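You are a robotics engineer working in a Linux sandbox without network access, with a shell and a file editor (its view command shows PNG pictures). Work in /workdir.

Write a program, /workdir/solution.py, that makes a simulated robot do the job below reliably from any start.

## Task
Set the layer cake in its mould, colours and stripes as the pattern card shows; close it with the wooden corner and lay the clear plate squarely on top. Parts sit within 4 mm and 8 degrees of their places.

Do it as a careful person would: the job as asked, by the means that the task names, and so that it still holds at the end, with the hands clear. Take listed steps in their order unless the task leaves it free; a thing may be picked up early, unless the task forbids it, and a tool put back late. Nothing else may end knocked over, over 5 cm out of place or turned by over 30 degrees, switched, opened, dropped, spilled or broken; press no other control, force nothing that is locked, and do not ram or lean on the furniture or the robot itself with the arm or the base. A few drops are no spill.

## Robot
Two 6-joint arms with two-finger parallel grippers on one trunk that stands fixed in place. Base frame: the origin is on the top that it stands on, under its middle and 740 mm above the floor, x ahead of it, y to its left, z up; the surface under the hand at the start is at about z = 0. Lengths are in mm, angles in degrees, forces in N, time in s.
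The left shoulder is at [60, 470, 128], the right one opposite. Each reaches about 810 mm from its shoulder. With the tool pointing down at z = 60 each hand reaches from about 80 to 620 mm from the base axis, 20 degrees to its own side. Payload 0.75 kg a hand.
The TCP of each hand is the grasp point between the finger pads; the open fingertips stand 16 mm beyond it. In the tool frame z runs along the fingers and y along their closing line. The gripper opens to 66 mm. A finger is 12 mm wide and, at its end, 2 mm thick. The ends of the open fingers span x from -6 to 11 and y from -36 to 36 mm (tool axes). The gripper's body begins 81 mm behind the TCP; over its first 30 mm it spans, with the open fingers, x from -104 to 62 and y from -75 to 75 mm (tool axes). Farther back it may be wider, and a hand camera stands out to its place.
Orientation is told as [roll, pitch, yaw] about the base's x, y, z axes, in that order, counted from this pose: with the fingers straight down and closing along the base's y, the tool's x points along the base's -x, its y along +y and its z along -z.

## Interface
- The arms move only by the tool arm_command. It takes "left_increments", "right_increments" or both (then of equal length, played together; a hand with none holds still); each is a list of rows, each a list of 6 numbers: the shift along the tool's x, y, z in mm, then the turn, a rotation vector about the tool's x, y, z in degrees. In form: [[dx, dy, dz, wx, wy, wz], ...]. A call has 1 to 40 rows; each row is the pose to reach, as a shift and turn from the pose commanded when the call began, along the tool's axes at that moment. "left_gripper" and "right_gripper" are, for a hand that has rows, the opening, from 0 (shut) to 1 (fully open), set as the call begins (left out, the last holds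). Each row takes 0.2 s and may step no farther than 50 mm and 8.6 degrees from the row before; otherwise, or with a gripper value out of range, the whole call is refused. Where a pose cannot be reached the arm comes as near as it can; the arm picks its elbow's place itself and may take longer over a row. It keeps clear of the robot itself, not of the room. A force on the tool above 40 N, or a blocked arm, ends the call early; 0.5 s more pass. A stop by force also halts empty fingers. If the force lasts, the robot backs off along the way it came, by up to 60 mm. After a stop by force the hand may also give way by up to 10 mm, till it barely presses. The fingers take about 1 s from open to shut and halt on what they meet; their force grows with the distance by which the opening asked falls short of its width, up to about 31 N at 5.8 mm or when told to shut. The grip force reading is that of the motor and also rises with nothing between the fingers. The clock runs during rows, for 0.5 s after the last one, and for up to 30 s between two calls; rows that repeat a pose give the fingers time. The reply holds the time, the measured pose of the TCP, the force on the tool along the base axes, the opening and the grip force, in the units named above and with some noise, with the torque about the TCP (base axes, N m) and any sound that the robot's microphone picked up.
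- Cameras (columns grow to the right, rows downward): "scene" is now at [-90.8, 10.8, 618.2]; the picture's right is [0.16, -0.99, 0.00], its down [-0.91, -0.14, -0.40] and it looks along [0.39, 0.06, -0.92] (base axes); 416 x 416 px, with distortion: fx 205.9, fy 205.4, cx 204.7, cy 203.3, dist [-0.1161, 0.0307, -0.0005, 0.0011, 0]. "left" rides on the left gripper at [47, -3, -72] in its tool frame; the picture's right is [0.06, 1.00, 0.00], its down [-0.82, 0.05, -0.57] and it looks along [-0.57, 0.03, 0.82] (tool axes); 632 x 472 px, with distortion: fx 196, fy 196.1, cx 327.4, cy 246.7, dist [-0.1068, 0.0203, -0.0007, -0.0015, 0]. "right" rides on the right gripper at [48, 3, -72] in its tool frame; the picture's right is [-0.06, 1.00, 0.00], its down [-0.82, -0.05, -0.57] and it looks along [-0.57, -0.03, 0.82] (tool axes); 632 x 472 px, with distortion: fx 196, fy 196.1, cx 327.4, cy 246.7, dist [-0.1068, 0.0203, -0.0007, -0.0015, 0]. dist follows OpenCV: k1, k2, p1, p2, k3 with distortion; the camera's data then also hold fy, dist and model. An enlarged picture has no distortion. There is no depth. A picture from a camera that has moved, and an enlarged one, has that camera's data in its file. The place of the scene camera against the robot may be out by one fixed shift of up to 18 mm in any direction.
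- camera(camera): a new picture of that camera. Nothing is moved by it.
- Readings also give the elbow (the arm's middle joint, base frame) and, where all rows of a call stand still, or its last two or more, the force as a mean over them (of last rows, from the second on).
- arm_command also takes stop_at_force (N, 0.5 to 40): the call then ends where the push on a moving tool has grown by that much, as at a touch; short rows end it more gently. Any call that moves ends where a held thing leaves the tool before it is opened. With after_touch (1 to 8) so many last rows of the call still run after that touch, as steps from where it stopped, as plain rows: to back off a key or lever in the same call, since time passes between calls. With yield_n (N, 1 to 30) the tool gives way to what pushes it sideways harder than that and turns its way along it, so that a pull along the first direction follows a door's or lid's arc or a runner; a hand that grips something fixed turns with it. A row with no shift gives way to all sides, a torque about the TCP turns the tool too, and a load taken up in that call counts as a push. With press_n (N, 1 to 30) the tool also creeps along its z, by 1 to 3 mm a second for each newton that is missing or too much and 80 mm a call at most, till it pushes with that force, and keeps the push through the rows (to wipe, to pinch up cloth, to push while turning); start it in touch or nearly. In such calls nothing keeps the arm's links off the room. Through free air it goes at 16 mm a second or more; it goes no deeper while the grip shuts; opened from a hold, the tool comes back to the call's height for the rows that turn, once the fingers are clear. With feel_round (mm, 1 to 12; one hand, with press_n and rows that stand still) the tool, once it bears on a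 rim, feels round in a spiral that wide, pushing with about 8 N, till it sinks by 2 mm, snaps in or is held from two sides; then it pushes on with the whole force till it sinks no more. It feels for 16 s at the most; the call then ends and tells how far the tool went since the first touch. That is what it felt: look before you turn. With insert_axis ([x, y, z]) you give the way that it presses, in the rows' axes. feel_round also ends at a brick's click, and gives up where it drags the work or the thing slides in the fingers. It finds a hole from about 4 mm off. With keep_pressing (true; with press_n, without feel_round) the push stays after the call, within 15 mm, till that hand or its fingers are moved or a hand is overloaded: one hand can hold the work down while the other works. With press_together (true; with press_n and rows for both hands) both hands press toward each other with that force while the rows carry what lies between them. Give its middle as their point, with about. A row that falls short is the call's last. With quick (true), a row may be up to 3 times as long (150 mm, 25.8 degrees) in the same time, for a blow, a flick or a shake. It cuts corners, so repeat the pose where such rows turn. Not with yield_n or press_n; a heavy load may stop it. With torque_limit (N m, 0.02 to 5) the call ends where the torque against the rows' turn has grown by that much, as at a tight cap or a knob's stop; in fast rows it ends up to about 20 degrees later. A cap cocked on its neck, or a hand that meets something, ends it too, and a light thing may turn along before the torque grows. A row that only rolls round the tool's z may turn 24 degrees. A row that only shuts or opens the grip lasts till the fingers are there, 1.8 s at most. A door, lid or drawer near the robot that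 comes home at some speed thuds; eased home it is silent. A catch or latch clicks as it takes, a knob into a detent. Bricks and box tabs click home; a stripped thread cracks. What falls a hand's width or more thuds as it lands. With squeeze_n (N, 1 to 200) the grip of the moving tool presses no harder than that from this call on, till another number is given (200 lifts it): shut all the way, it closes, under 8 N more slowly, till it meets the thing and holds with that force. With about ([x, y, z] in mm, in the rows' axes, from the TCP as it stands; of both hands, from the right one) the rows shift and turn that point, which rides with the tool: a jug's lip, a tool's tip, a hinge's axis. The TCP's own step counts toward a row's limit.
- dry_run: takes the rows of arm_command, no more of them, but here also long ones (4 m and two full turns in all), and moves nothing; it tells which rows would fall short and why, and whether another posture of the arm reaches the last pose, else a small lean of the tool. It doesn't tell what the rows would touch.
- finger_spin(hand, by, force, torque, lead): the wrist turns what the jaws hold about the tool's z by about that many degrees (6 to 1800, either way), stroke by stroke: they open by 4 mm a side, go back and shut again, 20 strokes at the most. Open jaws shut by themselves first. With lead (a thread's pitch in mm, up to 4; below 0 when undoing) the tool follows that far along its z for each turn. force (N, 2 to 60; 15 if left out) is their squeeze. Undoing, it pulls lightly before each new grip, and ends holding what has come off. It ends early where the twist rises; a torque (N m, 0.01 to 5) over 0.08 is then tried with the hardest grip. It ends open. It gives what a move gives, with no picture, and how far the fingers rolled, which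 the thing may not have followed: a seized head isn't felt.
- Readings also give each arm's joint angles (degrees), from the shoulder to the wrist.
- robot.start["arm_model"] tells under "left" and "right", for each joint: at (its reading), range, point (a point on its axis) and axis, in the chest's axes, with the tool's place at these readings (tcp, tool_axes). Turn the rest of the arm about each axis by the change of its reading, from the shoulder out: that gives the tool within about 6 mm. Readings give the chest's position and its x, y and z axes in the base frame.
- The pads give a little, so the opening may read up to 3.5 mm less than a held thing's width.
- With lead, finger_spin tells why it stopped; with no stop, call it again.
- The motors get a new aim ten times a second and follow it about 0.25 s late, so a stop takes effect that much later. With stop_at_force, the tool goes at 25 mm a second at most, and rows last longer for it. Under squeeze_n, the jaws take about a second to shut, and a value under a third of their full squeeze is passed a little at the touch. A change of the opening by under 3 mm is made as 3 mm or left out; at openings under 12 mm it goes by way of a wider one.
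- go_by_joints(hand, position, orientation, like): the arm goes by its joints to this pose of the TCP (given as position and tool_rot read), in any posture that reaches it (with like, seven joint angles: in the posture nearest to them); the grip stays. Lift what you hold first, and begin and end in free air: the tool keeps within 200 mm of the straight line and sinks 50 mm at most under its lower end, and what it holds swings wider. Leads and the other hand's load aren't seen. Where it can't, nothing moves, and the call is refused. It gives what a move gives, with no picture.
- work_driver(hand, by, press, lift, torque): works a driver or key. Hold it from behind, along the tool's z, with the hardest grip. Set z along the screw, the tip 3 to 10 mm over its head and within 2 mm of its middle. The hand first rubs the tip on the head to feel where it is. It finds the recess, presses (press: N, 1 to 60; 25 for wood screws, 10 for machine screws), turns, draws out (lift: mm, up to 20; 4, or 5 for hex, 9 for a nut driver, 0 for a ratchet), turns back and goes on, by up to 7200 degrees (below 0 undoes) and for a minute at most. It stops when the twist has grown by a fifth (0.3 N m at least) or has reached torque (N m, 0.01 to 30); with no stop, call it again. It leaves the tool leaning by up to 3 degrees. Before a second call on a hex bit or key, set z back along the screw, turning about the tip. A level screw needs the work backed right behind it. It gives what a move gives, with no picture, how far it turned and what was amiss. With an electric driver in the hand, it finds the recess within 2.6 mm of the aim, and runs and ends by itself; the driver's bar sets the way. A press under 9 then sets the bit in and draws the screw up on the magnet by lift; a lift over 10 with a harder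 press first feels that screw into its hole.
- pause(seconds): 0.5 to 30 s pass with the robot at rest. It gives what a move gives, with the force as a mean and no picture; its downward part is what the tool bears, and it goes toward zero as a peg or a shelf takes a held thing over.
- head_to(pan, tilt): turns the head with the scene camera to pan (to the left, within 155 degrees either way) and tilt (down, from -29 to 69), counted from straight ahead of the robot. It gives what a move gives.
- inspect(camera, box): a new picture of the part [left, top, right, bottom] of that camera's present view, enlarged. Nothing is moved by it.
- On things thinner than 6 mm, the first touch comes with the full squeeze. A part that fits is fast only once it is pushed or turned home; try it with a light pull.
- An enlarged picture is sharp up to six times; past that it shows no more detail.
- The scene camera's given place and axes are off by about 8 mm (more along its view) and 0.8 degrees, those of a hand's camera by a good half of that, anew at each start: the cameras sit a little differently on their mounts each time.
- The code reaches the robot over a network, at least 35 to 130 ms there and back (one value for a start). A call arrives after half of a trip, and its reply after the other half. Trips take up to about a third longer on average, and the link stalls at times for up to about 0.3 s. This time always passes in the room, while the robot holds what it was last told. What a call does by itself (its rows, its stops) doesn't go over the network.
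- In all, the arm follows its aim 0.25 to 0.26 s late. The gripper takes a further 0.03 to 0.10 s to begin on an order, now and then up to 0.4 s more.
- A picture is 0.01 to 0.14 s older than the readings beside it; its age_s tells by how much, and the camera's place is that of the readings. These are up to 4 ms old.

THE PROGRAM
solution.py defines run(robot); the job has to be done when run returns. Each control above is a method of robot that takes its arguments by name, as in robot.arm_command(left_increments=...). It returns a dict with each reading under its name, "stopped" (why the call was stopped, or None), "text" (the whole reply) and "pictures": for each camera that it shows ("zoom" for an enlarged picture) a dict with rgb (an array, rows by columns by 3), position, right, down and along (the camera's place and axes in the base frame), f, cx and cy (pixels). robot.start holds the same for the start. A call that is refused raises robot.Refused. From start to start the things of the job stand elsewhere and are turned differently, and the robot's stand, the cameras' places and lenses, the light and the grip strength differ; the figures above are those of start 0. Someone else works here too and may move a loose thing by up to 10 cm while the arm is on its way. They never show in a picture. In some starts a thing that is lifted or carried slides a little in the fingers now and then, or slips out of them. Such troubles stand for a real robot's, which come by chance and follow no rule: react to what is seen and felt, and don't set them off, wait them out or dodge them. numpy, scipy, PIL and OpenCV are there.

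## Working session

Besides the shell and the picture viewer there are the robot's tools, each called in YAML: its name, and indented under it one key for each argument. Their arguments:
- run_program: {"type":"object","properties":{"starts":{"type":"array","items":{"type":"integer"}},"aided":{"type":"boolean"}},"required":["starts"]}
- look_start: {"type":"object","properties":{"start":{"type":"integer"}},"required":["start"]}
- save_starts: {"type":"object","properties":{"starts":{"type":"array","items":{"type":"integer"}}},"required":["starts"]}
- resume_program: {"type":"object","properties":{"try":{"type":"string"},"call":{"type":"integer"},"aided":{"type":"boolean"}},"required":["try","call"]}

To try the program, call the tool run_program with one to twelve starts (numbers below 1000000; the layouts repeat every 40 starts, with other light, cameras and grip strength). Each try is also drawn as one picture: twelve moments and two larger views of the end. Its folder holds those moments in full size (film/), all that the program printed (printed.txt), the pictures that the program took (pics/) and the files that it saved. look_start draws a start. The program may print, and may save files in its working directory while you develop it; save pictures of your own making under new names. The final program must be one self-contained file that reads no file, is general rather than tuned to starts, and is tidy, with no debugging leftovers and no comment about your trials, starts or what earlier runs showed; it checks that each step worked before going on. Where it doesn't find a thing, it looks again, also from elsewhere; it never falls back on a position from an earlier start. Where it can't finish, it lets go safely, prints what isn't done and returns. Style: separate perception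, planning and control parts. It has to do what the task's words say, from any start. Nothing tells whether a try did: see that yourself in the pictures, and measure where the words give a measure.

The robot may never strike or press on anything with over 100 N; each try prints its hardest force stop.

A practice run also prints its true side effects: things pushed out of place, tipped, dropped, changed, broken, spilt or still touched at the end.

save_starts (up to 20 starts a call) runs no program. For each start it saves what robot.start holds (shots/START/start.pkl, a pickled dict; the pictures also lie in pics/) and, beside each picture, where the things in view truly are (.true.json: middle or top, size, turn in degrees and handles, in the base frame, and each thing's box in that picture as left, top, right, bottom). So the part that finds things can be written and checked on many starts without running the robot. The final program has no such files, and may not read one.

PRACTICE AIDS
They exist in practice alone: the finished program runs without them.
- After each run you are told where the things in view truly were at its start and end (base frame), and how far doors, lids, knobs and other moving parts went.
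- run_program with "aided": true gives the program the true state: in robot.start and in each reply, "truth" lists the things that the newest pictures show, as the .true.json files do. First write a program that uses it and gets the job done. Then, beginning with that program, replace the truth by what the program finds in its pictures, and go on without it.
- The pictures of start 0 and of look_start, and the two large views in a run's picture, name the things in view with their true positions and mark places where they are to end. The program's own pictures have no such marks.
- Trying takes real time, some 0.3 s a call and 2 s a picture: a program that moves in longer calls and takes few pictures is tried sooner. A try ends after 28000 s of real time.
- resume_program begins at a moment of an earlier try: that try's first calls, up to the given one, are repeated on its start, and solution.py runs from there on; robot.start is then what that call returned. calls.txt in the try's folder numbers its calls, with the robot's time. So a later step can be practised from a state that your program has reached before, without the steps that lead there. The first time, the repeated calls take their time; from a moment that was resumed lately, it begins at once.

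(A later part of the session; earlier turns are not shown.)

```bash
cd /workdir && ls && wc -l src/*.py dev/*.py && cat runs/013_start8/log.txt && cat runs/013_start9/log.txt
```

```text
dev
pics
runs
shots
solution.py
src
start0
view
  136 src/10_geometry.py
   20 src/20_things.py
  280 src/30_fit.py
   73 src/40_models.py
  162 src/50_survey.py
  151 src/55_eyes.py
  118 src/60_plan.py
  167 src/70_arm.py
  125 src/80_job.py
   11 dev/a2.py
   24 dev/a3.py
   22 dev/a4.py
    9 dev/a5.py
   14 dev/a6.py
   22 dev/a7.py
   36 dev/base0.py
   88 dev/debug.py
   17 dev/e1.py
   27 dev/e2.py
   28 dev/e3.py
   28 dev/e4.py
   22 dev/kin.py
   49 dev/lib.py
   37 dev/m1.py
   38 dev/m2.py
   48 dev/m3.py
   66 dev/meas.py
   12 dev/mont.py
   17 dev/t2.py
   16 dev/t3.py
   18 dev/t_fing.py
    8 dev/t_masks.py
   13 dev/t_plan.py
   16 dev/t_survey.py
   33 dev/x1.py
   20 dev/x2.py
 1971 total
   9.0   grip 60 -> 60.1 0.1
  15.7   grip 60 -> 60.1 0.1
  15.7 PLAN (0, 0) left purple [268. 420.   7.] pickyaw 0 (90, 0.0, 0) 0.3 t=0.3
  22.4  look 3 l ok=0 m=0.41/320 tip [267.3 420.1 114.5] corr [0. 0. 0. 0. 0. 0.] t=0.3
  22.4 TROUBLE the purple block isn't where it was
  22.4 left fingers [ 4.9   2.44 14.13] learnt [-0.   -0.02  0.   -0.03  0.01 -0.02  0.03 -0.02  0.04 -0.04  0.    0.04]
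  22.4 right fingers [ 2.34  3.7  23.76] learnt [-0.02 -0.03  0.    0.    0.   -0.03  0.    0.    0.01  0.    0.03  0.  ]
   9.9   grip 60 -> 60.0 0.1
  15.4   grip 60 -> 60.0 0.1
  15.4 PLAN (0, 0) left purple [321. 275.   7.] pickyaw -5 (0, 0.0, 0) 0.0 t=0.4
  24.0  look 3 l ok=1 m=0.95/636 tip [322.2 278.  113.8] corr [ 1.98  1.97 -0.73 -1.02  3.04  1.41] t=0.2
  25.7  look 4 l ok=1 m=0.93/727 tip [321.4 277.9  59.4] corr [-0.02  0.44 -0.38  0.07  0.03  0.03] t=0.2
  26.9  look 5 l ok=1 m=0.89/666 tip [321.2 277.5  39.8] corr [-0.07  0.35 -0.11 -0.08  0.03 -0.01] t=0.2
  32.2   grip 0 -> 22.9 4.1
  32.2 TROUBLE the purple block wasn't gripped
  32.2 left fingers [-3.95 -0.26 14.18] learnt [ 0.03  0.    0.    0.05  0.03  0.02 -0.12 -0.09  0.05  0.    0.03 -0.14]
  32.2 right fingers [ 2.47  0.69 17.66] learnt [ 0.01 -0.    0.    0.    0.    0.02  0.    0.    0.01  0.   -0.02  0.  ]
```

```bash
cd /workdir && cat src/10_geometry.py src/20_things.py src/30_fit.py
```

```text
import copy
from collections import namedtuple
from itertools import product

import numpy as np
import cv2
from scipy.ndimage import gaussian_filter1d
from scipy.optimize import linear_sum_assignment
from scipy.spatial import ConvexHull
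from scipy.spatial.transform import Rotation

# ----------------------------------------------------------------------------------------------
# Geometry: poses are 4 x 4 matrices, lengths are in mm, angles in degrees
# ----------------------------------------------------------------------------------------------

RAD = np.pi / 180
DOWN = np.diag([-1.0, 1.0, -1.0, 1.0])


def shift(x=0.0, y=0.0, z=0.0):
    pose = np.eye(4)
    pose[:3, 3] = x, y, z
    return pose


def turn(x=0.0, y=0.0, z=0.0):
    pose = np.eye(4)
    pose[:3, :3] = Rotation.from_rotvec([x, y, z], degrees=True).as_matrix()
    return pose


def flat(x, y, z, yaw):
    return shift(x, y, z) @ turn(z=yaw)


def inv(pose):
    return np.linalg.inv(pose)


def apply(pose, points):
    return np.asarray(points, float) @ pose[:3, :3].T + pose[:3, 3]


def nudged(pose, step):
    """The pose shifted by step[:3] and turned about its own origin by step[3:], in outer axes."""
    out = turn(*step[3:]) @ pose
    out[:3, 3] = pose[:3, 3] + step[:3]
    return out


def step_between(a, b):
    """The step with nudged(a, step) == b."""
    spin = Rotation.from_matrix(b[:3, :3] @ a[:3, :3].T).as_rotvec(degrees=True)
    return np.r_[b[:3, 3] - a[:3, 3], spin]


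def yaw_of(pose):
    return np.degrees(np.arctan2(pose[1, 0] - pose[0, 1], pose[0, 0] + pose[1, 1]))


def lean_of(pose):
    return np.degrees(np.arccos(min(1.0, abs(pose[2, 2]))))


def wrap(angle, period=360.0):
    return (angle + period / 2) % period - period / 2


def norm(vector):
    return float(np.linalg.norm(vector))



def skew(vector):
    x, y, z = vector
    return np.array([[0.0, -z, y], [z, 0.0, -x], [-y, x, 0.0]])


def lever(arm):
    """Turns a step about one point into the same step about the point that lies arm from it."""
    matrix = np.eye(6)
    matrix[:3, 3:] = -skew(arm) * RAD
    return matrix


class Trouble(Exception):
    """A step didn't work; the message tells how."""


class Chain:
    """The kinematics of an arm, from the model that the robot gives."""

    def __init__(self, model, chest):
        self.turning = [k for k, (low, high) in enumerate(model["range"]) if high > low]
        self.rest, self.limits, points, axes = (np.array(model[key], float)[self.turning]
                                                for key in ("at", "range", "point", "axis"))
        self.points = points + chest
        self.axes = axes / np.linalg.norm(axes, axis=1, keepdims=True)
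        self.skews = np.array([skew(axis) for axis in self.axes])
        self.tool = shift(*np.add(model["tcp"], chest))
        self.tool[:3, :3] = Rotation.from_matrix(np.array(model["tool_axes"]).T).as_matrix()
        self.length = norm(self.points[2] - self.points[1]) + norm(self.points[4] - self.points[2])
        self.wrist_length = norm(self.tool[:3, 3] - self.points[4])

    def forward(self, joints):
        """The tool's pose, and its step for a degree of each joint."""
        angles = ((joints - self.rest) * RAD)[:, None, None]
        spins = np.eye(3) + np.sin(angles) * self.skews + (1 - np.cos(angles)) * self.skews @ self.skews
        pose, axes, points = np.eye(4), np.empty((6, 3)), np.empty((6, 3))
        for k, (spin, point) in enumerate(zip(spins, self.points)):
            axes[k], points[k] = pose[:3, :3] @ self.axes[k], pose[:3, :3] @ point + pose[:3, 3]
            pose[:3, 3] = points[k] - pose[:3, :3] @ spin @ point
            pose[:3, :3] = pose[:3, :3] @ spin
        pose = pose @ self.tool
        return pose, np.vstack([np.cross(axes, pose[:3, 3] - points).T * RAD, axes.T])

    def solve(self, pose, seed=None):
        """The joint angles for a pose of the tool, or None."""
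        joints = np.array(self.rest if seed is None else seed)
        for _ in range(25):
            now, jacobian = self.forward(joints)
            miss = step_between(now, pose)
            if np.abs(miss).max() < 0.002:
                return wrap(joints)
            change = np.linalg.solve(jacobian.T @ jacobian + 1e-4 * np.eye(6), jacobian.T @ miss)
            change[:5] /= max(1.0, np.abs(change[:5]).max() / 20)
            joints = joints + change
        return None

    def room(self, joints):
        """How many degrees the joints are clear of their limits."""
        return float(min((joints - self.limits[:, 0]).min(), (self.limits[:, 1] - joints).min()))

    def radius(self, pose):
        """The tool's level distance from the shoulder."""
        return norm((pose[:3, 3] - self.points[1])[:2])

# ----------------------------------------------------------------------------------------------
# The things of the job. The mould's axes: x toward its back wall, y toward its left wall.
# ----------------------------------------------------------------------------------------------

BLOCK, BLOCK_HEIGHT = 27.0, 40.0
STRIPE_FROM, STRIPE_TO = 3.1, 7.3       # the cream layers, from a block's middle
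TRAY_TOP = 7.0
SLAB_HALF, SLAB_FOOT, FLOOR = 89.7, 4.5, 26.0
WALL_INSIDE, WALL_OUTSIDE, WALL_END, WALL_TOP = 56.2, 71.9, 73.4, 52.0
LEG_LENGTH, LEG_WIDTH, LEG_HEIGHT = 111.0, 17.9, 26.0
HOLE_ALONG = 88.3                       # from the wooden corner's inner angle
PIN_ALONG, PIN_OUT, PIN_TOP = 32.6, 64.2, 47.0
PLATE_HALF, PLATE_THICKNESS = 54.0, 4.0
KNOB_RADIUS, KNOB_TOP = 9.0, 29.0
OPENING = 66.0
CELLS = list(product(range(4), repeat=2))  # (row from the back, column from the left)

TABLE, WHITE, WOOD, CREAM, BLACK = (74, 122, 119), (195, 195, 190), (196, 155, 95), (220, 205, 152), (38, 40, 40)
CAKE = {"red": (168, 56, 53), "orange": (203, 117, 47), "green": (75, 135, 52), "purple": (92, 62, 135)}

# ----------------------------------------------------------------------------------------------
# Perception, part 1: shapes, and fitting their edges to a picture
# ----------------------------------------------------------------------------------------------

class Solid:
    """A convex piece of a thing. Its paint is a colour, or a function of points on it."""

    def __init__(self, corners, paint):
        self.corners = np.array(corners, float)
        self.planes = np.unique(ConvexHull(self.corners).equations.round(5), axis=0)
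        self.paint = paint


def box_corners(low, high):
    return [(x, y, z) for x in (low[0], high[0]) for y in (low[1], high[1]) for z in (low[2], high[2])]


def outline(ring, bottom, top):
    """The edges of an upright prism."""
    edges = []
    for a, b in zip(ring, ring[1:] + ring[:1]):
        edges += [((*a, top), (*b, top)), ((*a, bottom), (*b, bottom)), ((*a, bottom), (*a, top))]
    return edges


def square(half_x, half_y):
    return [(-half_x, -half_y), (half_x, -half_y), (half_x, half_y), (-half_x, half_y)]


class Body:
    """A rigid thing: its solids, the edges to be looked for, and its pose as far as it is known."""

    def __init__(self, pose, solids, edges=(), colour=None):
        self.pose = pose
        self.colour = colour
        self.solids = solids
        self.edges = np.array(edges, float).reshape(-1, 2, 3)
        self.match = 0.0
        self.seen = 0

    @property
    def place(self):
        return self.pose[:3, 3]

    def corners(self):
        return apply(self.pose, np.vstack([solid.corners for solid in self.solids]))


def camera_pose(picture):
    pose = shift(*picture["position"])
    axes = np.array([picture["right"], picture["down"], picture["along"]]).T
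    pose[:3, :3] = Rotation.from_matrix(axes).as_matrix()
    return pose


def opponent(rgb):
    """Colour as (half the brightness, red against green, yellow against blue)."""
    return np.asarray(rgb, np.float32) @ np.float32([[0.17, 0.7, 0.35], [0.17, -0.7, 0.35], [0.17, 0, -0.7]])


class View:
    """A picture without distortion; read is where its camera is said to be, pose where it is."""

    def __init__(self, picture, gain=1.0):
        self.rgb = picture["rgb"].astype(np.float32) * np.float32(gain)
        self.colour = opponent(self.rgb)
        self.size = np.array(self.rgb.shape[1::-1])
        self.f = picture["f"]
        self.centre = np.array([picture["cx"], picture["cy"]])
        self.read = camera_pose(picture)
        self.pose = self.read.copy()
        self.doubt = self.held = None
        self.riders = {}

    def carry(self, body):
        """Notes a body that rides with the camera and may hide others."""
        self.riders[body] = inv(self.pose) @ body.pose

    def carried(self):
        for body, relative in self.riders.items():
            body.pose = self.pose @ relative
        return list(self.riders)

    def around(self, points, margin):
        """The part of the view that holds the points and a margin of so many pixels."""
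        pixels = self.project(points)
        left, top = np.clip(pixels.min(0) - margin, 0, self.size - 8).astype(int)
        right, bottom = np.clip(pixels.max(0) + margin, (left + 8, top + 8), self.size).astype(int)
        part = copy.copy(self)
        part.rgb, part.colour = self.rgb[top:bottom, left:right], self.colour[top:bottom, left:right]
        part.size, part.centre = np.array([right - left, bottom - top]), self.centre - (left, top)
        return part

    def scale(self, point):
        """Pixels to a millimetre at that point."""
        return self.f / apply(inv(self.pose), point)[2]

    def project(self, points):
        local = apply(inv(self.pose), points)
        return local[..., :2] / np.maximum(local[..., 2:], 1e-3) * self.f + self.centre

    def rays(self, pixels):
        pixels = np.asarray(pixels, float)
        local = np.concatenate([(pixels - self.centre) / self.f, np.ones_like(pixels[..., :1])], -1)
        return local @ self.pose[:3, :3].T

    def on_level(self, pixels, z):
        rays = self.rays(pixels)
        return self.pose[:3, 3] + rays * (z - self.pose[2, 3]) / rays[..., 2:]

    def inside(self, pixels, margin=0.0):
        return ((pixels >= margin) & (pixels <= self.size - 1 - margin)).all(-1)

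    def pick(self, image, pixels):
        """Values of an image at pixels given as rows by columns by 2."""
        return cv2.remap(image, pixels.astype(np.float32), None, cv2.INTER_LINEAR, borderMode=cv2.BORDER_REPLICATE)


def render(view, bodies, pixels):
    """What each pixel should show: depth, colour and the number of the body (-1: the table)."""
    rays = view.rays(pixels)
    depth = np.full(len(rays), np.inf)
    colour = np.tile(np.array(TABLE, float), (len(rays), 1))
    owner = np.full(len(rays), -1)
    for number, body in enumerate(bodies):
        origin = apply(inv(body.pose), view.pose[:3, 3])
        for solid in body.solids:
            outer = view.project(apply(body.pose, solid.corners))
            near = np.flatnonzero(((pixels >= outer.min(0)) & (pixels <= outer.max(0))).all(1))
            if not near.size:
                continue
            local = rays[near] @ body.pose[:3, :3]
            slope = local @ solid.planes[:, :3].T
            slope[slope == 0] = 1e-12
            reach = -(solid.planes[:, :3] @ origin + solid.planes[:, 3]) / slope
            entering = np.where(slope < 0, reach, -np.inf)
            first = entering.max(1)
            hit = (first > 0) & (first < np.where(slope > 0, reach, np.inf).min(1)) & (first < depth[near])
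            upward = solid.planes[entering[hit].argmax(1), :3] @ body.pose[2, :3]
            paint = solid.paint(origin + local[hit] * first[hit, None]) if callable(solid.paint) else solid.paint
            depth[near[hit]] = first[hit]
            colour[near[hit]] = np.asarray(paint) * (0.62 + 0.38 * upward[:, None])
            owner[near[hit]] = number
    return depth, colour, owner


class Marks:
    """Points on the visible edges of bodies, each with the change of colour expected across it."""

    def __init__(self, view, bodies, others=(), spacing=6.0):
        owner, local, along = [], [], []
        for number, body in enumerate(bodies):
            ends = view.project(apply(body.pose, body.edges))
            for (a, b), length in zip(body.edges, np.linalg.norm(ends[:, 1] - ends[:, 0], axis=1)):
                count = int(np.clip(length / spacing, 1, 60))
                local.append(a + np.outer((np.arange(count) + 0.5) / count, b - a))
                along.append(np.tile((b - a) / norm(b - a), (count, 1)))
                owner += [number] * count
        self.bodies = bodies
        self.owner, self.local, self.along = np.array(owner), np.vstack(local), np.vstack(along)
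        self.change = np.zeros_like(self.local)
        self.keep(view.inside(self.locate(view)[1], 4))
        points, pixels, normals = self.locate(view)
        across = np.array([-3.0, -1.0, 1.0, 3.0])
        probes = (pixels[:, None] + across[:, None] * normals[:, None]).reshape(-1, 2)
        everything = [*bodies, *others, *view.carried()]
        depth, colour, owner = render(view, everything, probes)
        depth, colour, owner = depth.reshape(-1, 4), opponent(colour).reshape(-1, 4, 3), owner.reshape(-1, 4)
        own_depth = apply(inv(view.pose), points)[:, 2]
        slack = 0.4 + 2.5 * own_depth / view.f
        in_front = depth[:, 1:3] < (own_depth - slack)[:, None]
        mine = owner[:, 1:3] == self.owner[:, None]
        hidden = in_front.all(1) | (in_front & ~mine).any(1) | ~mine.any(1)
        clean = np.abs(colour[:, [0, 3]] - colour[:, [1, 2]]).max((1, 2)) < 6
        self.change = colour[:, 2] - colour[:, 1]
        self.keep(~hidden & clean & (np.linalg.norm(self.change, axis=1) > 12))

    def keep(self, chosen):
        self.owner, self.local = self.owner[chosen], self.local[chosen]
        self.along, self.change = self.along[chosen], self.change[chosen]

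    def locate(self, view):
        """The marks in space and in the picture, and the picture's normals to their edges."""
        poses = np.array([body.pose for body in self.bodies])[self.owner]
        points = np.einsum("nij,nj->ni", poses[:, :3, :3], self.local) + poses[:, :3, 3]
        pixels = view.project(points)
        tangent = view.project(points + 0.05 * np.einsum("nij,nj->ni", poses[:, :3, :3], self.along)) - pixels
        tangent /= np.linalg.norm(tangent, axis=1, keepdims=True) + 1e-12
        return points, pixels, tangent[:, ::-1] * [-1, 1]

    def measure(self, view, reach):
        """Where the picture has each edge, within reach pixels, and how clearly (0 to 1)."""
        _, pixels, normals = self.locate(view)
        offsets = np.arange(-reach - 4, reach + 4.1, 0.5)
        line = pixels[:, None] + offsets[:, None] * normals[:, None]
        tangent = (normals[:, ::-1] * [1, -1])[:, None]
        profile = sum(view.pick(view.colour, line + k * tangent) for k in (-1.5, 0, 1.5)) / 3
        contrast = np.linalg.norm(self.change, axis=1)
        signal = np.einsum("nsc,nc->ns", profile, self.change / contrast[:, None])
        slope = gaussian_filter1d(signal, 2.0, axis=1, order=1) * 7 / contrast[:, None]
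        peaks = (slope >= np.roll(slope, 1, 1)) & (slope > np.roll(slope, -1, 1)) & (np.abs(offsets) <= reach)
        worth = np.minimum(slope, 0.9) * (1 - 0.5 * (offsets / reach) ** 2) * peaks
        best = np.clip(worth.argmax(1), 1, len(offsets) - 2)
        rows = np.arange(len(best))
        before, top, after = slope[rows, best - 1], slope[rows, best], slope[rows, best + 1]
        offset = offsets[best] + 0.25 * (before - after) / np.minimum(before - 2 * top + after, -1e-6)
        clear = (worth[rows, best] > 0) * np.clip((top - 0.15) / 0.3, 0, 1) * np.minimum(contrast / 40, 1)
        return pixels + np.clip(offset, -reach, reach)[:, None] * normals, normals, clear


def fit(view, play, camera_play=0.0, others=(), reaches=(8, 5, 3, 2.5), edge_doubt=1.0):
    """Moves the camera and the bodies, the keys of play, so that their edges meet the picture's.

    Each play is the doubt of a pose beforehand: three shifts and three turns, zero where fixed.
    Each body's match becomes the share of its expected edges that were found.
    """
    bodies = list(play)
    doubt = np.concatenate([np.broadcast_to(p, 6) for p in [camera_play, *play.values()]]).astype(float)
    starts = [thing.pose.copy() for thing in [view, *bodies]]
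    state = np.zeros(len(doubt))
    for body in bodies:
        body.match, body.seen = 0.0, 0
    for reach in reaches:
        marks = Marks(view, bodies, others)
        if len(marks.owner) < 6:
            return
        found, normals, clear = marks.measure(view, reach)
        rows = np.arange(len(found))
        for scale in (reach / 2, reach / 3, reach / 4):
            points, pixels, _ = marks.locate(view)
            miss = ((found - pixels) * normals).sum(1)
            local = apply(inv(view.pose), points)
            pull = np.c_[normals, -(normals * local[:, :2]).sum(1) / local[:, 2]] * view.f / local[:, 2:]
            pull = pull @ view.pose[:3, :3].T
            pivots = np.array([body.place for body in bodies])[marks.owner]
            jacobian = np.zeros((len(rows), len(bodies) + 1, 6))
            jacobian[:, 0] = -np.c_[pull, np.cross(points - view.pose[:3, 3], pull) * RAD]
            jacobian[rows, marks.owner + 1] = np.c_[pull, np.cross(points - pivots, pull) * RAD]
            jacobian = jacobian.reshape(len(rows), -1) * doubt
            weight = clear / (1 + (miss / scale) ** 2) ** 2 / edge_doubt ** 2
            information = jacobian.T @ (jacobian * weight[:, None]) + np.eye(len(doubt))
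            state += np.linalg.solve(information, jacobian.T @ (weight * miss) - state)
            for thing, start, step in zip([view, *bodies], starts, (state * doubt).reshape(-1, 6)):
                thing.pose = nudged(start, step)
    view.doubt = np.linalg.inv(information)[:6, :6] * np.outer(doubt[:6], doubt[:6])
    met = (np.abs(((found - marks.locate(view)[1]) * normals).sum(1)) < 1.2) & (clear > 0.1)
    boldness = np.minimum(np.linalg.norm(marks.change, axis=1) / 45, 1) ** 2
    for number, body in enumerate(bodies):
        body.seen = float(boldness[marks.owner == number].sum())
        body.match = float((met * boldness)[marks.owner == number].sum() / max(body.seen, 1))


def search(view, bodies, span, yaws=(0.0,), others=(), cells=12):
    """The level motion of the bodies, all together, that best lays their edges on the picture's.

    It tries shifts of up to span and the given turns, and returns (score from 0 to 1, motion).
    """
    marks = Marks(view, bodies, others)
    if len(marks.owner) < 6:
        return 0.0, np.eye(4)
    marks.keep(np.linspace(0, len(marks.owner) - 1, min(len(marks.owner), 220)).astype(int))
    points, _, normals = marks.locate(view)
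    middle = points.mean(0)
    pitch = span / cells
    blur = max(1.0, 0.7 * pitch * view.scale(middle))
    view = view.around(points, 2 * span * view.scale(middle) + 30)
    smooth = cv2.GaussianBlur(view.colour, (0, 0), blur)
    grid = np.mgrid[-cells:cells + 1, -cells:cells + 1, 0:1].reshape(3, -1).T * pitch
    change = marks.change / (marks.change ** 2).sum(1, keepdims=True)
    best = (-1.0, None)
    for yaw in yaws:
        spin = shift(*middle) @ turn(z=yaw) @ shift(*-middle)
        pixels = view.project(apply(spin, points)[None] + grid[:, None])
        rise = view.pick(smooth, pixels + blur * normals) - view.pick(smooth, pixels - blur * normals)
        score = (np.clip((rise * change).sum(2) / 0.45, -0.5, 1) * view.inside(pixels)).mean(1)
        if score.max() > best[0]:
            best = float(score.max()), shift(*grid[score.argmax()]) @ spin
    return best
```

```bash
cd /workdir && cat src/40_models.py src/50_survey.py
```

```text
def block_body(pose, colour, stretch=(1, 1, 1)):
    """A block stands on its origin; its stripes run along its x. A grip changes its shape by stretch."""
    half = BLOCK / 2

    def paint(points):
        across = np.abs(points[:, 1:2]) / stretch[1]
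        return np.where((across > STRIPE_FROM) & (across < STRIPE_TO), CREAM, CAKE[colour])

    def stretched(points):
        return (np.array(points) - (0, 0, BLOCK_HEIGHT / 2)) * stretch + (0, 0, BLOCK_HEIGHT / 2)

    edges = outline(square(half, half), 0, BLOCK_HEIGHT)
    for y in (-STRIPE_TO, -STRIPE_FROM, STRIPE_FROM, STRIPE_TO):
        path = [(-half, y, 0), (-half, y, BLOCK_HEIGHT), (half, y, BLOCK_HEIGHT), (half, y, 0)]
        edges += zip(path, path[1:])
    corners = box_corners((-half, -half, 0), (half, half, BLOCK_HEIGHT))
    return Body(pose, [Solid(stretched(corners), paint)], stretched(edges), colour)


def as_gripped(thing, hold, gap):
    """How a thing looks that lies in the fingers as hold tells: cake is squashed between them."""
    if not thing.colour:
        return thing
    squash = min(1.0, (gap + 0.3) / BLOCK)
    return block_body(thing.pose, thing.colour, np.where(np.abs(hold[1, :3]) > 0.7, squash, 1.0))


def mould_body(pose):
    inner, outer, end = WALL_INSIDE, WALL_OUTSIDE, -WALL_END
    solids = [Solid(box_corners((-SLAB_HALF, -SLAB_HALF, SLAB_FOOT), (SLAB_HALF, SLAB_HALF, FLOOR)), WHITE),
              Solid(box_corners((inner, end, FLOOR), (outer, outer, WALL_TOP)), WOOD),
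              Solid(box_corners((end, inner, FLOOR), (outer, outer, WALL_TOP)), WOOD)]
    ring = [(inner, inner), (inner, end), (outer, end), (outer, outer), (end, outer), (end, inner)]
    edges = outline(ring, FLOOR, WALL_TOP) + outline(square(SLAB_HALF, SLAB_HALF), SLAB_FOOT, FLOOR - 0.3)
    return Body(pose, solids, edges)


def corner_body(pose):
    """The wooden corner has its origin at the foot of its inner angle and its legs along x and y."""
    out, end = -LEG_WIDTH, LEG_LENGTH
    solids = [Solid(box_corners((out, out, 0), (end, 0, LEG_HEIGHT)), WOOD),
              Solid(box_corners((out, out, 0), (0, end, LEG_HEIGHT)), WOOD)]
    ring = [(0, 0), (end, 0), (end, out), (out, out), (out, end), (0, end)]
    return Body(pose, solids, outline(ring, 0, LEG_HEIGHT))


def fingers_body(pose, gap):
    """The fingers have the tool's axes and their origin midway between their tips."""
    solids, edges = [], []
    for side in (-1, 1):
        def point(near, outer, back):
            x = 5 + 0.2 * back if near else -5 - 0.367 * back
            return x, side * (gap / 2 + (1.65 + 0.435 * back if outer else 0.1 * back)), -back

        solids.append(Solid([point(n, o, b) for n in (0, 1) for o in (0, 1) for b in (0, 60)], BLACK))
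        solids.append(Solid(box_corners((-28, side * (gap / 2 + 4), -62), (28, side * (gap / 2 + 26), -52)), BLACK))
        edges += [(point(1, 1, 0), point(1, 1, 25)), (point(1, 0, 0), point(0, 0, 0)),
                  (point(0, 0, 0), point(0, 0, 30)), (point(1, 0, 0), point(1, 1, 0))]
    return Body(pose, solids, edges)



def knob_body(pose):
    """The clear plate shows little but its knob; the origin is in the middle of its underside."""
    ring = [(KNOB_RADIUS * np.cos(angle), KNOB_RADIUS * np.sin(angle)) for angle in np.arange(24) * 15 * RAD]
    corners = [(*point, z) for point in ring for z in (PLATE_THICKNESS, KNOB_TOP)]
    return Body(pose, [Solid(corners, BLACK)], outline(ring, PLATE_THICKNESS, KNOB_TOP))


def tray_under(block):
    """The piece of white tray on which a block stands."""
    return Body(shift(*block.place[:2], 0), [Solid(box_corners((-60, -60, 0), (60, 60, TRAY_TOP - 0.5)), WHITE)])


# ----------------------------------------------------------------------------------------------
# Perception, part 2: finding the things in a picture
# ----------------------------------------------------------------------------------------------

def stitched(tiles):
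    """One picture out of enlarged parts of the same view."""
    f = min(tile["f"] for tile in tiles)
    centres = np.array([(tile["cx"], tile["cy"]) for tile in tiles])
    scales = np.array([[f / tile["f"]] for tile in tiles])
    low = (-centres * scales).min(0)
    size = (((np.array(tiles[0]["rgb"].shape[1::-1]) - 1 - centres) * scales).max(0) - low).astype(int)
    total = np.zeros((size[1], size[0], 4), np.float32)
    for tile, centre, scale in zip(tiles, centres, scales[:, 0]):
        layers = np.dstack([tile["rgb"], np.ones(tile["rgb"].shape[:2])]).astype(np.float32)
        total += cv2.warpAffine(layers, np.c_[np.eye(2) * scale, -centre * scale - low], tuple(size))
    return dict(tiles[0], rgb=total[..., :3] / np.maximum(total[..., 3:], 1e-3), f=f, cx=-low[0], cy=-low[1])


def white_gain(rgb):
    """The gains that give the brightest pale parts of a picture the colour WHITE."""
    smooth = cv2.blur(rgb.astype(np.float32), (5, 5)).reshape(-1, 3)
    pale = smooth.min(1)
    return np.array(WHITE) / np.median(smooth[pale >= np.percentile(pale, 96)], axis=0)


def colour_masks(view):
    """For each colour of the job, the pixels that are nearest to it, whatever their brightness."""
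    colours = dict(CAKE, wood=WOOD, cream=CREAM, table=TABLE, white=WHITE)
    smooth = cv2.GaussianBlur(view.rgb, (0, 0), 0.7) + 1
    shade = smooth / smooth.sum(2, keepdims=True)
    nearest = np.argmin([((shade - np.divide(rgb, sum(rgb))) ** 2).sum(2) for rgb in colours.values()], axis=0)
    lit = smooth.max(2) > 25
    masks = {name: (nearest == number) & lit for number, name in enumerate(colours)}
    masks["black"] = smooth.max(2) < 62
    return masks


def blobs(mask, close=1, erode=1):
    """The pixels of each patch of a mask, the largest first, with gaps closed and threads removed."""
    mask = cv2.morphologyEx(mask.astype(np.uint8), cv2.MORPH_CLOSE, np.ones((close, close)))
    mask = cv2.morphologyEx(mask, cv2.MORPH_OPEN, np.ones((erode, erode)))
    _, labels, stats, _ = cv2.connectedComponentsWithStats(mask)
    patches = []
    for label in 1 + np.argsort(-stats[1:, 4]):
        left, top, width, height, area = stats[label]
        if area >= 40:
            patches.append(np.argwhere(labels[top:top + height, left:left + width] == label)[:, ::-1] + (left, top))
    return patches


def patch_size(view, patch, level):
    """The middle of a patch on a level, and the side in mm of a square as large."""
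    middle = view.on_level(patch.mean(0), level)
    return middle, np.sqrt(len(patch)) / view.scale(middle)


def fit_alone(view, body, others=()):
    """Fits a thing that lies flat, in a view whose distance from it is a little uncertain."""
    level = body.place[2]
    fit(view, {body: (5, 5, 6, 0, 0, 5)}, others=others, reaches=(4, 3, 2.5))
    body.pose[:3, 3] = view.on_level(view.project(body.place), level)
    return body


def stamp(view, mask, block, span):
    """Shifts a block by up to span to where its coloured layers best cover the mask; tells how well."""
    part = view.around(block.corners(), 3)
    pixels = np.mgrid[:part.size[1], :part.size[0]][::-1].reshape(2, -1).T
    _, colour, owner = render(part, [block], pixels)
    coloured = (owner == 0) & (np.abs(colour / colour.sum(1, keepdims=True) - np.divide(CREAM, sum(CREAM))).max(1) > 0.01)
    wider = view.around(block.corners(), 3 + span * view.scale(block.place))
    left, top = np.rint(view.centre - wider.centre).astype(int)
    scores = cv2.matchTemplate(mask[top:top + wider.size[1], left:left + wider.size[0]].astype(np.float32),
                               coloured.reshape(part.size[::-1]).astype(np.float32), cv2.TM_CCOEFF_NORMED)
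    _, score, _, offset = cv2.minMaxLoc(scores)
    block.pose[:3, 3] = view.on_level(view.project(block.place) + offset - (wider.centre - part.centre), block.place[2])
    return score


def read_card(masks):
    """The pattern as rows from the back, of cells from the left: (colour, stripes run left to right)."""
    patches = blobs(np.any([masks[name] for name in [*CAKE, "cream"]], axis=0), close=5, erode=15)
    if not patches or len(patches[0]) < 8000:
        return None
    patch = patches[0]
    corners = [patch[(patch @ way).argmax()] for way in ((-1, -1), (1, -1), (1, 1), (-1, 1))]
    warp = cv2.getPerspectiveTransform(np.float32(corners), np.float32([(0, 0), (160, 0), (160, 160), (0, 160)]))
    upright = {name: cv2.warpPerspective(masks[name].astype(np.float32), warp, (160, 160)) for name in CAKE}
    pattern = []
    for top in range(0, 160, 40):
        pattern.append([])
        for left in range(0, 160, 40):
            cells = {name: image[top + 6:top + 34, left + 6:left + 34] for name, image in upright.items()}
            colour = max(cells, key=lambda name: cells[name].mean())
            across, along = cells[colour].mean(1).std(), cells[colour].mean(0).std()
            if cells[colour].mean() < 0.3 or max(across, along) < 2 * min(across, along):
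                return None
            pattern[-1].append((colour, bool(across > along)))
    return pattern


def find_angle(view, masks, make, chord, level, clear_of=None):
    """A thing whose wood is L-shaped; midway between the ends of the L, its own x and y are chord."""
    found = []
    for patch in blobs(masks["wood"], erode=5):
        points = view.on_level(patch, level)[:, :2]
        along = points @ np.linalg.eigh(np.cov(points.T))[1][:, 1]
        first, last = points[along.argmin()], points[along.argmax()]
        middle = (first + last) / 2
        if not 150 < norm(last - first) < 250 or clear_of and norm(middle - clear_of.place[:2]) < 40:
            continue
        heading = np.degrees(np.arctan2(*(last - first)[::-1])) + 45
        guesses = [make(flat(*middle, 0, heading + half) @ shift(-chord, -chord)) for half in (0, 180)]
        for guess in guesses:
            guess.pose = search(view, [guess], 16, np.arange(-12, 13, 2), cells=8)[1] @ guess.pose
            found.append(fit_alone(view, guess))
    return max((body for body in found if body.match > 0.7), key=lambda body: body.match, default=None)


def find_mould(view, masks):
    return find_angle(view, masks, mould_body, (WALL_OUTSIDE - WALL_END) / 2, WALL_TOP - 10)


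def find_corner(view, masks, mould):
    return find_angle(view, masks, corner_body, (LEG_LENGTH - LEG_WIDTH) / 2, LEG_HEIGHT - 10, mould)


def find_knob(view, masks):
    found = []
    for patch in blobs(masks["black"], erode=3):
        middle, size = patch_size(view, patch, 16.0)
        if 13 < size < 27 and middle[0] < 450:
            found.append(fit_alone(view, knob_body(shift(*middle[:2], 0))))
    return max((body for body in found if body.match > 0.6), key=lambda body: body.match, default=None)


def find_blocks(view, masks):
    found = []
    for colour in CAKE:
        for patch in blobs(masks[colour], close=7, erode=7):
            middle, size = patch_size(view, patch, TRAY_TOP + BLOCK_HEIGHT / 2)
            if 22 < size < 50 and middle[0] < 540:
                guesses = [block_body(flat(*middle[:2], TRAY_TOP, yaw), colour) for yaw in range(0, 180, 10)]
                found.append(max(((stamp(view, masks[colour], guess, 8), guess) for guess in guesses),
                                 key=lambda entry: entry[0]))
    blocks = []
    for score, block in sorted(found, key=lambda entry: -entry[0]):
        if score > 0.53 and all(norm(block.place - other.place) > 20 for other in blocks):
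            if fit_alone(view, block, [tray_under(block)]).match > 0.5:
                blocks.append(block)
    return blocks


def find_backdrop(view, masks):
    """Points along the foot of the cards and the wall behind the job."""
    patch = blobs(masks["white"], erode=9)[0]
    lowest = np.zeros(view.size[0])
    np.maximum.at(lowest, patch[:, 0], patch[:, 1])
    columns = np.flatnonzero(lowest)[::8]
    return view.on_level(np.c_[columns, lowest[columns]], 0.0)
```

```bash
cd /workdir && cat src/55_eyes.py src/60_plan.py
```

```text
# ----------------------------------------------------------------------------------------------
# Perception, part 3: the cameras, and what is known of the table
# ----------------------------------------------------------------------------------------------

class Scene:
    """The things as last seen. The cake holds the blocks in the mould by (row, column)."""

    def __init__(self):
        self.pattern = self.mould = self.corner = self.plate = self.backdrop = None
        self.loose, self.cake = [], {}
        self.closed = False

    def set_in_mould(self):
        return [self.mould, *self.cake.values(), *([self.corner] if self.closed else [])]

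    def move_mould(self, pose):
        motion = pose @ inv(self.mould.pose)
        for body in self.set_in_mould():
            body.pose = motion @ body.pose

    def in_mould(self, body):
        return inv(self.mould.pose) @ body.pose


class HeadEye:
    """The scene camera, which sees the whole table."""

    AIMS = [(0, 62), (-14, 66), (14, 58)]

    def __init__(self, robot):
        self.robot = robot
        self.aim = None
        self.correction = np.eye(4)

    def view(self, attempt=0):
        aim = self.AIMS[attempt % len(self.AIMS)]
        if aim != self.aim:
            self.robot.head_to(pan=aim[0], tilt=aim[1])
            self.aim = aim
        lens = self.robot.start["pictures"]["scene"]
        tiles = []
        for down in (-0.33, 0.19):
            for right in (-0.5, 0.0, 0.5):
                centre = np.array([lens["cx"] + right * lens["f"], lens["cy"] + down * lens["f"]])
                box = np.clip(np.r_[centre - 0.3 * lens["f"], centre + 0.3 * lens["f"]], 0, lens["rgb"].shape[0])
                tiles.append(self.robot.inspect(camera="scene", box=box.astype(int).tolist())["pictures"]["zoom"])
        picture = stitched(tiles)
        view = View(picture, white_gain(picture["rgb"]))
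        view.pose = view.read @ self.correction
        return view

    def calibrate(self, view, scene):
        """Finds the camera's height and slant from the known sizes and levels of the things."""
        things = [scene.mould, scene.corner, scene.plate, *scene.loose]
        fit(view, {thing: (15, 15, 0, 0, 0, 3) for thing in things}, (0, 0, 12, 0.8, 0.8, 0),
            [tray_under(block) for block in scene.loose], reaches=(5, 4, 3, 2.5))
        self.correction = inv(view.read) @ view.pose


class HandEye:
    """The camera on a hand. What it sees tells where that hand truly is."""

    BOX = [167, 78, 487, 318]

    def __init__(self, robot, arm):
        self.robot, self.arm = robot, arm
        self.gain = white_gain(robot.start["pictures"][arm.side]["rgb"])

    def view(self):
        arm = self.arm
        view = View(self.robot.inspect(camera=arm.side, box=self.BOX)["pictures"]["zoom"], self.gain)
        arm.read = view.read @ inv(arm.mount)
        view.pose = arm.tool @ arm.mount
        view.carry(fingers_body(arm.tip, arm.gap + 0.5))
        if arm.held:
            arm.held.pose = arm.tip @ arm.hold
            view.held = as_gripped(arm.held, arm.hold, arm.gap)
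            view.carry(view.held)
        return view

    def find_fingers(self):
        """Measures where the empty fingers lie in the camera's view; tells whether it could."""
        view = self.view()
        view.riders.clear()
        guesses = [fingers_body(self.arm.tool @ shift(x, y, 17), self.arm.gap) for x in (-3, 3, 9) for y in (-6, 0, 6)]
        for guess in guesses:
            fit(view, {guess: (5, 5, 5, 0.5, 0.5, 0.5)}, reaches=(12, 8, 5, 3, 2.5))
        best = max(guesses, key=lambda guess: guess.match * guess.seen)
        if best.match > 0.7:
            self.arm.fingers = inv(self.arm.tool) @ best.pose
        return best.match > 0.7

    def locate(self, view, anchors, play, others=()):
        """Finds the hand's pose against the anchors, then against all things in play, which it refines.

        It tells whether the anchors were where they can be; if not, nothing changes.
        """
        arm = self.arm
        before = {thing: thing.pose for thing in [view, *play]}
        rest = [*others, *(body for body in play if body not in anchors)]
        tries = [(6, (0,), (8, 5), 8)]
        if not arm.drift.is_fresh(arm.joints):
            tries.append((28, (-6, -3, 0, 3, 6), (18, 14, 10, 7, 5), 40))
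        for span, yaws, reaches, limit in tries:
            view.pose = inv(search(view, anchors, span, yaws, rest, cells=int(2 + span / 2.4))[1]) @ view.pose
            fit(view, dict.fromkeys(anchors, 0.0), (6, 6, 6, 2, 2, 2), rest, reaches)
            fit(view, play, (6, 6, 6, 2, 2, 2), others, (6, 4, 2.5, 2.5))
            tool = view.pose @ inv(arm.mount)
            seen, met = sum(body.seen for body in anchors), sum(body.seen * body.match for body in anchors)
            if seen >= 25 and met > 0.6 * seen and norm((tool - arm.tool)[:3, 3]) < limit:
                to_tool = lever(tool[:3, 3] - view.pose[:3, 3])
                arm.drift.learn(arm.joints, step_between(arm.read, tool), to_tool @ view.doubt @ to_tool.T)
                return True
            for thing, pose in before.items():
                thing.pose = pose
        return False

    def locate_block(self, view, scene, block):
        near = [other for other in scene.loose if norm(other.place - block.place) < 100]
        play = {other: (1, 1, 0, 0, 0, 4) for other in near}
        return self.locate(view, near, play, [tray_under(other) for other in near]) and block.match > 0.6

    def locate_mould(self, view, scene, fresh=None):
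        """fresh is a thing in the mould that has just been set there and is less well known."""
        play = {body: (0.4, 0.4, 0, 0, 0, 0.7) for body in scene.set_in_mould()}
        play[scene.mould] = 0.0
        if fresh:
            play[fresh] = (2, 2, 1, 3, 3, 3)
        return self.locate(view, [body for body in play if body is not fresh], play)

    def check_hold(self, view, others):
        """Measures how the held thing lies in the fingers; tells whether it was found there."""
        arm, held = self.arm, view.held
        del view.riders[held]
        tip = view.pose @ inv(arm.mount) @ arm.fingers
        best = None
        for sink, swing in ((0, 0), (3, 0), (0, 12), (0, -12), (6, 0), (3, 24), (3, -24)):
            held.pose = tip @ shift(z=sink) @ turn(y=swing) @ arm.hold
            fit(view, {held: (2, 2, 2, 4, 4, 4)}, others=others, reaches=(10, 7, 4, 2.5, 2.5))
            if held.seen >= 25 and (best is None or held.match > best[0]):
                best = held.match, held.pose
            if best and best[0] > 0.8:
                break
        found = best is not None and best[0] > 0.6
        if found:
            arm.hold = inv(tip) @ best[1]
        held.pose = tip @ arm.hold
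        view.carry(held)
        return found


# ----------------------------------------------------------------------------------------------
# Planning: which block goes where, in which hand and held how
# ----------------------------------------------------------------------------------------------

GRIP_DEPTH = 11.0       # how far the fingertips reach down a block
CARRY_HEIGHT = 86.0     # of the underside of what is carried
LEAN = 12.0             # a block is set down leaning from its neighbour, to leave room for a finger
SEAM = 0.45             # the gap aimed at between two blocks
HAND_SHAPE = box_corners((-104, -75, -127), (75, 75, -97))

Setting = namedtuple("Setting", "heading lean pitch cost")
Transfer = namedtuple("Transfer", "arm block grasp setting cost")


def cell_place(cell):
    """Where a cell's middle is in the mould, with the cake set close from the fixed corner."""
    return WALL_INSIDE - 0.3 - BLOCK / 2 - np.array(cell) * (BLOCK + SEAM)


def grasp_on(turned, pitch):
    """The fingertips' pose on a block: turned about the upright, pitched about their closing line."""
    return turn(z=turned) @ shift(z=BLOCK_HEIGHT - GRIP_DEPTH) @ turn(y=pitch) @ DOWN


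def leaning(setting):
    """Tips a block in the mould over its foot's edge, away from the neighbour on the fingers' line."""
    if setting.heading % 180:
        return shift(x=-BLOCK / 2) @ turn(y=-setting.lean) @ shift(x=BLOCK / 2)
    return shift(y=-BLOCK / 2) @ turn(x=setting.lean) @ shift(y=BLOCK / 2)


def settings_for(cell):
    """The ways to hold a block as it is set in a cell, the plainest first."""
    settings = []
    for heading in (0, 90, 180, 270):
        along, across = cell if heading % 180 else cell[::-1]
        for lean in ([LEAN] if along else [0.0, LEAN]):
            if (along, across) == (3, 0):
                continue    # it would lean on a pin
            for pitch in (0, 8, -8, 14, -14, 20, -20, 26):
                cost = lean / 3 + (pitch / 10) ** 2 + {0: 0.0, 90: 0.3, 180: 2.0, 270: 0.3}[heading]
                settings.append(Setting(heading, lean, pitch, cost))
    return sorted(settings, key=lambda setting: setting.cost)


def raised(pose, height):
    return shift(z=height) @ pose


def strain(arm, scene, tip, rise):
    """What it costs to have the fingertips there and rise above; infinite where they can't be."""
    hand = apply(tip, HAND_SHAPE)
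    local = apply(inv(tip), [(-0.2 * z, 0, z) for z in range(0, 300, 20)])
    to_mast = np.linalg.norm(local - np.clip(local, HAND_SHAPE[0], HAND_SHAPE[-1]), axis=1).min()
    behind = np.abs(scene.backdrop[:, 1] - hand[:, 1:2]) < 60
    to_cards = np.where(behind, scene.backdrop[:, 0] + 0.53 * hand[:, 2:] - hand[:, :1], np.inf).min()
    wrist = apply(raised(tip, rise), (0, 0, -arm.chain.wrist_length - 16))
    if to_mast < 45 or to_cards < -15 or norm(wrist - arm.chain.points[1]) > arm.chain.length + 10:
        return np.inf
    postures = [arm.posture(pose) for pose in (raised(tip, rise), tip)]
    if any(joints is None or arm.chain.room(joints) < 7 or joints[2] < 22 for joints in postures):
        return np.inf
    return max(0.0, 50 - postures[0][2]) / 4 + max(0.0, 25 - to_cards) / 3


def best_transfer(arms, scene, cell, block, known):
    """The least costly way to bring a block to a cell. known keeps the strains worked out so far."""
    def cached(key, *arguments):
        if key not in known:
            known[key] = strain(*arguments)
        return known[key]

    best = Transfer(None, block, None, None, np.inf)
    stripes = 90 if scene.pattern[cell[0]][cell[1]][1] else 0
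    foot = scene.mould.pose @ shift(*cell_place(cell), FLOOR)
    for setting in settings_for(cell):
        for arm, half in product(arms, (0, 180)):
            if setting.cost >= best.cost:
                return best
            turned = (setting.heading - stripes + half) % 360
            grasp = grasp_on(turned, setting.pitch)
            cost = setting.cost + cached((arm, block, turned, setting.pitch), arm, scene, block.pose @ grasp,
                                         CARRY_HEIGHT - block.place[2])
            if cost < best.cost:
                tip = foot @ leaning(setting) @ grasp_on(setting.heading, setting.pitch)
                cost += cached((arm, cell, setting), arm, scene, tip, CARRY_HEIGHT - FLOOR)
                cost += abs(wrap(yaw_of(block.pose) + turned)) / 180
            if cost < best.cost:
                best = Transfer(arm, block, grasp, setting, cost)
    return best


def plan_transfer(arms, scene, cell):
    """Chooses the block for a cell so that the other cells of its colour can still be served."""
    colour = scene.pattern[cell[0]][cell[1]][0]
    cells = [other for other in CELLS if other not in scene.cake and scene.pattern[other[0]][other[1]][0] == colour]
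    blocks = [block for block in scene.loose if block.colour == colour]
    known = {}
    transfers = [[best_transfer(arms, scene, other, block, known) for block in blocks] for other in cells]
    costs = np.array([[min(transfer.cost, 1000) for transfer in row] for row in transfers]).reshape(len(cells), -1)
    costs[cells.index(cell)] *= 1.01
    for row, column in zip(*linear_sum_assignment(costs)):
        if cells[row] == cell and transfers[row][column].arm:
            return transfers[row][column]
    raise Trouble(f"no {colour} block can be brought to row {cell[0] + 1}, place {cell[1] + 1}")


def resting_place(scene, cell):
    """Where a block's middle is to stand in the mould: in its cell, and clear of its neighbours."""
    place = cell_place(cell)
    for axis in (0, 1):
        neighbour = scene.cake.get((cell[0] - 1, cell[1]) if axis == 0 else (cell[0], cell[1] - 1))
        if neighbour:
            face = apply(inv(scene.mould.pose), neighbour.corners())[:, axis].min()
            place[axis] = min(place[axis], face - BLOCK / 2 - SEAM / 2)
    return place
```

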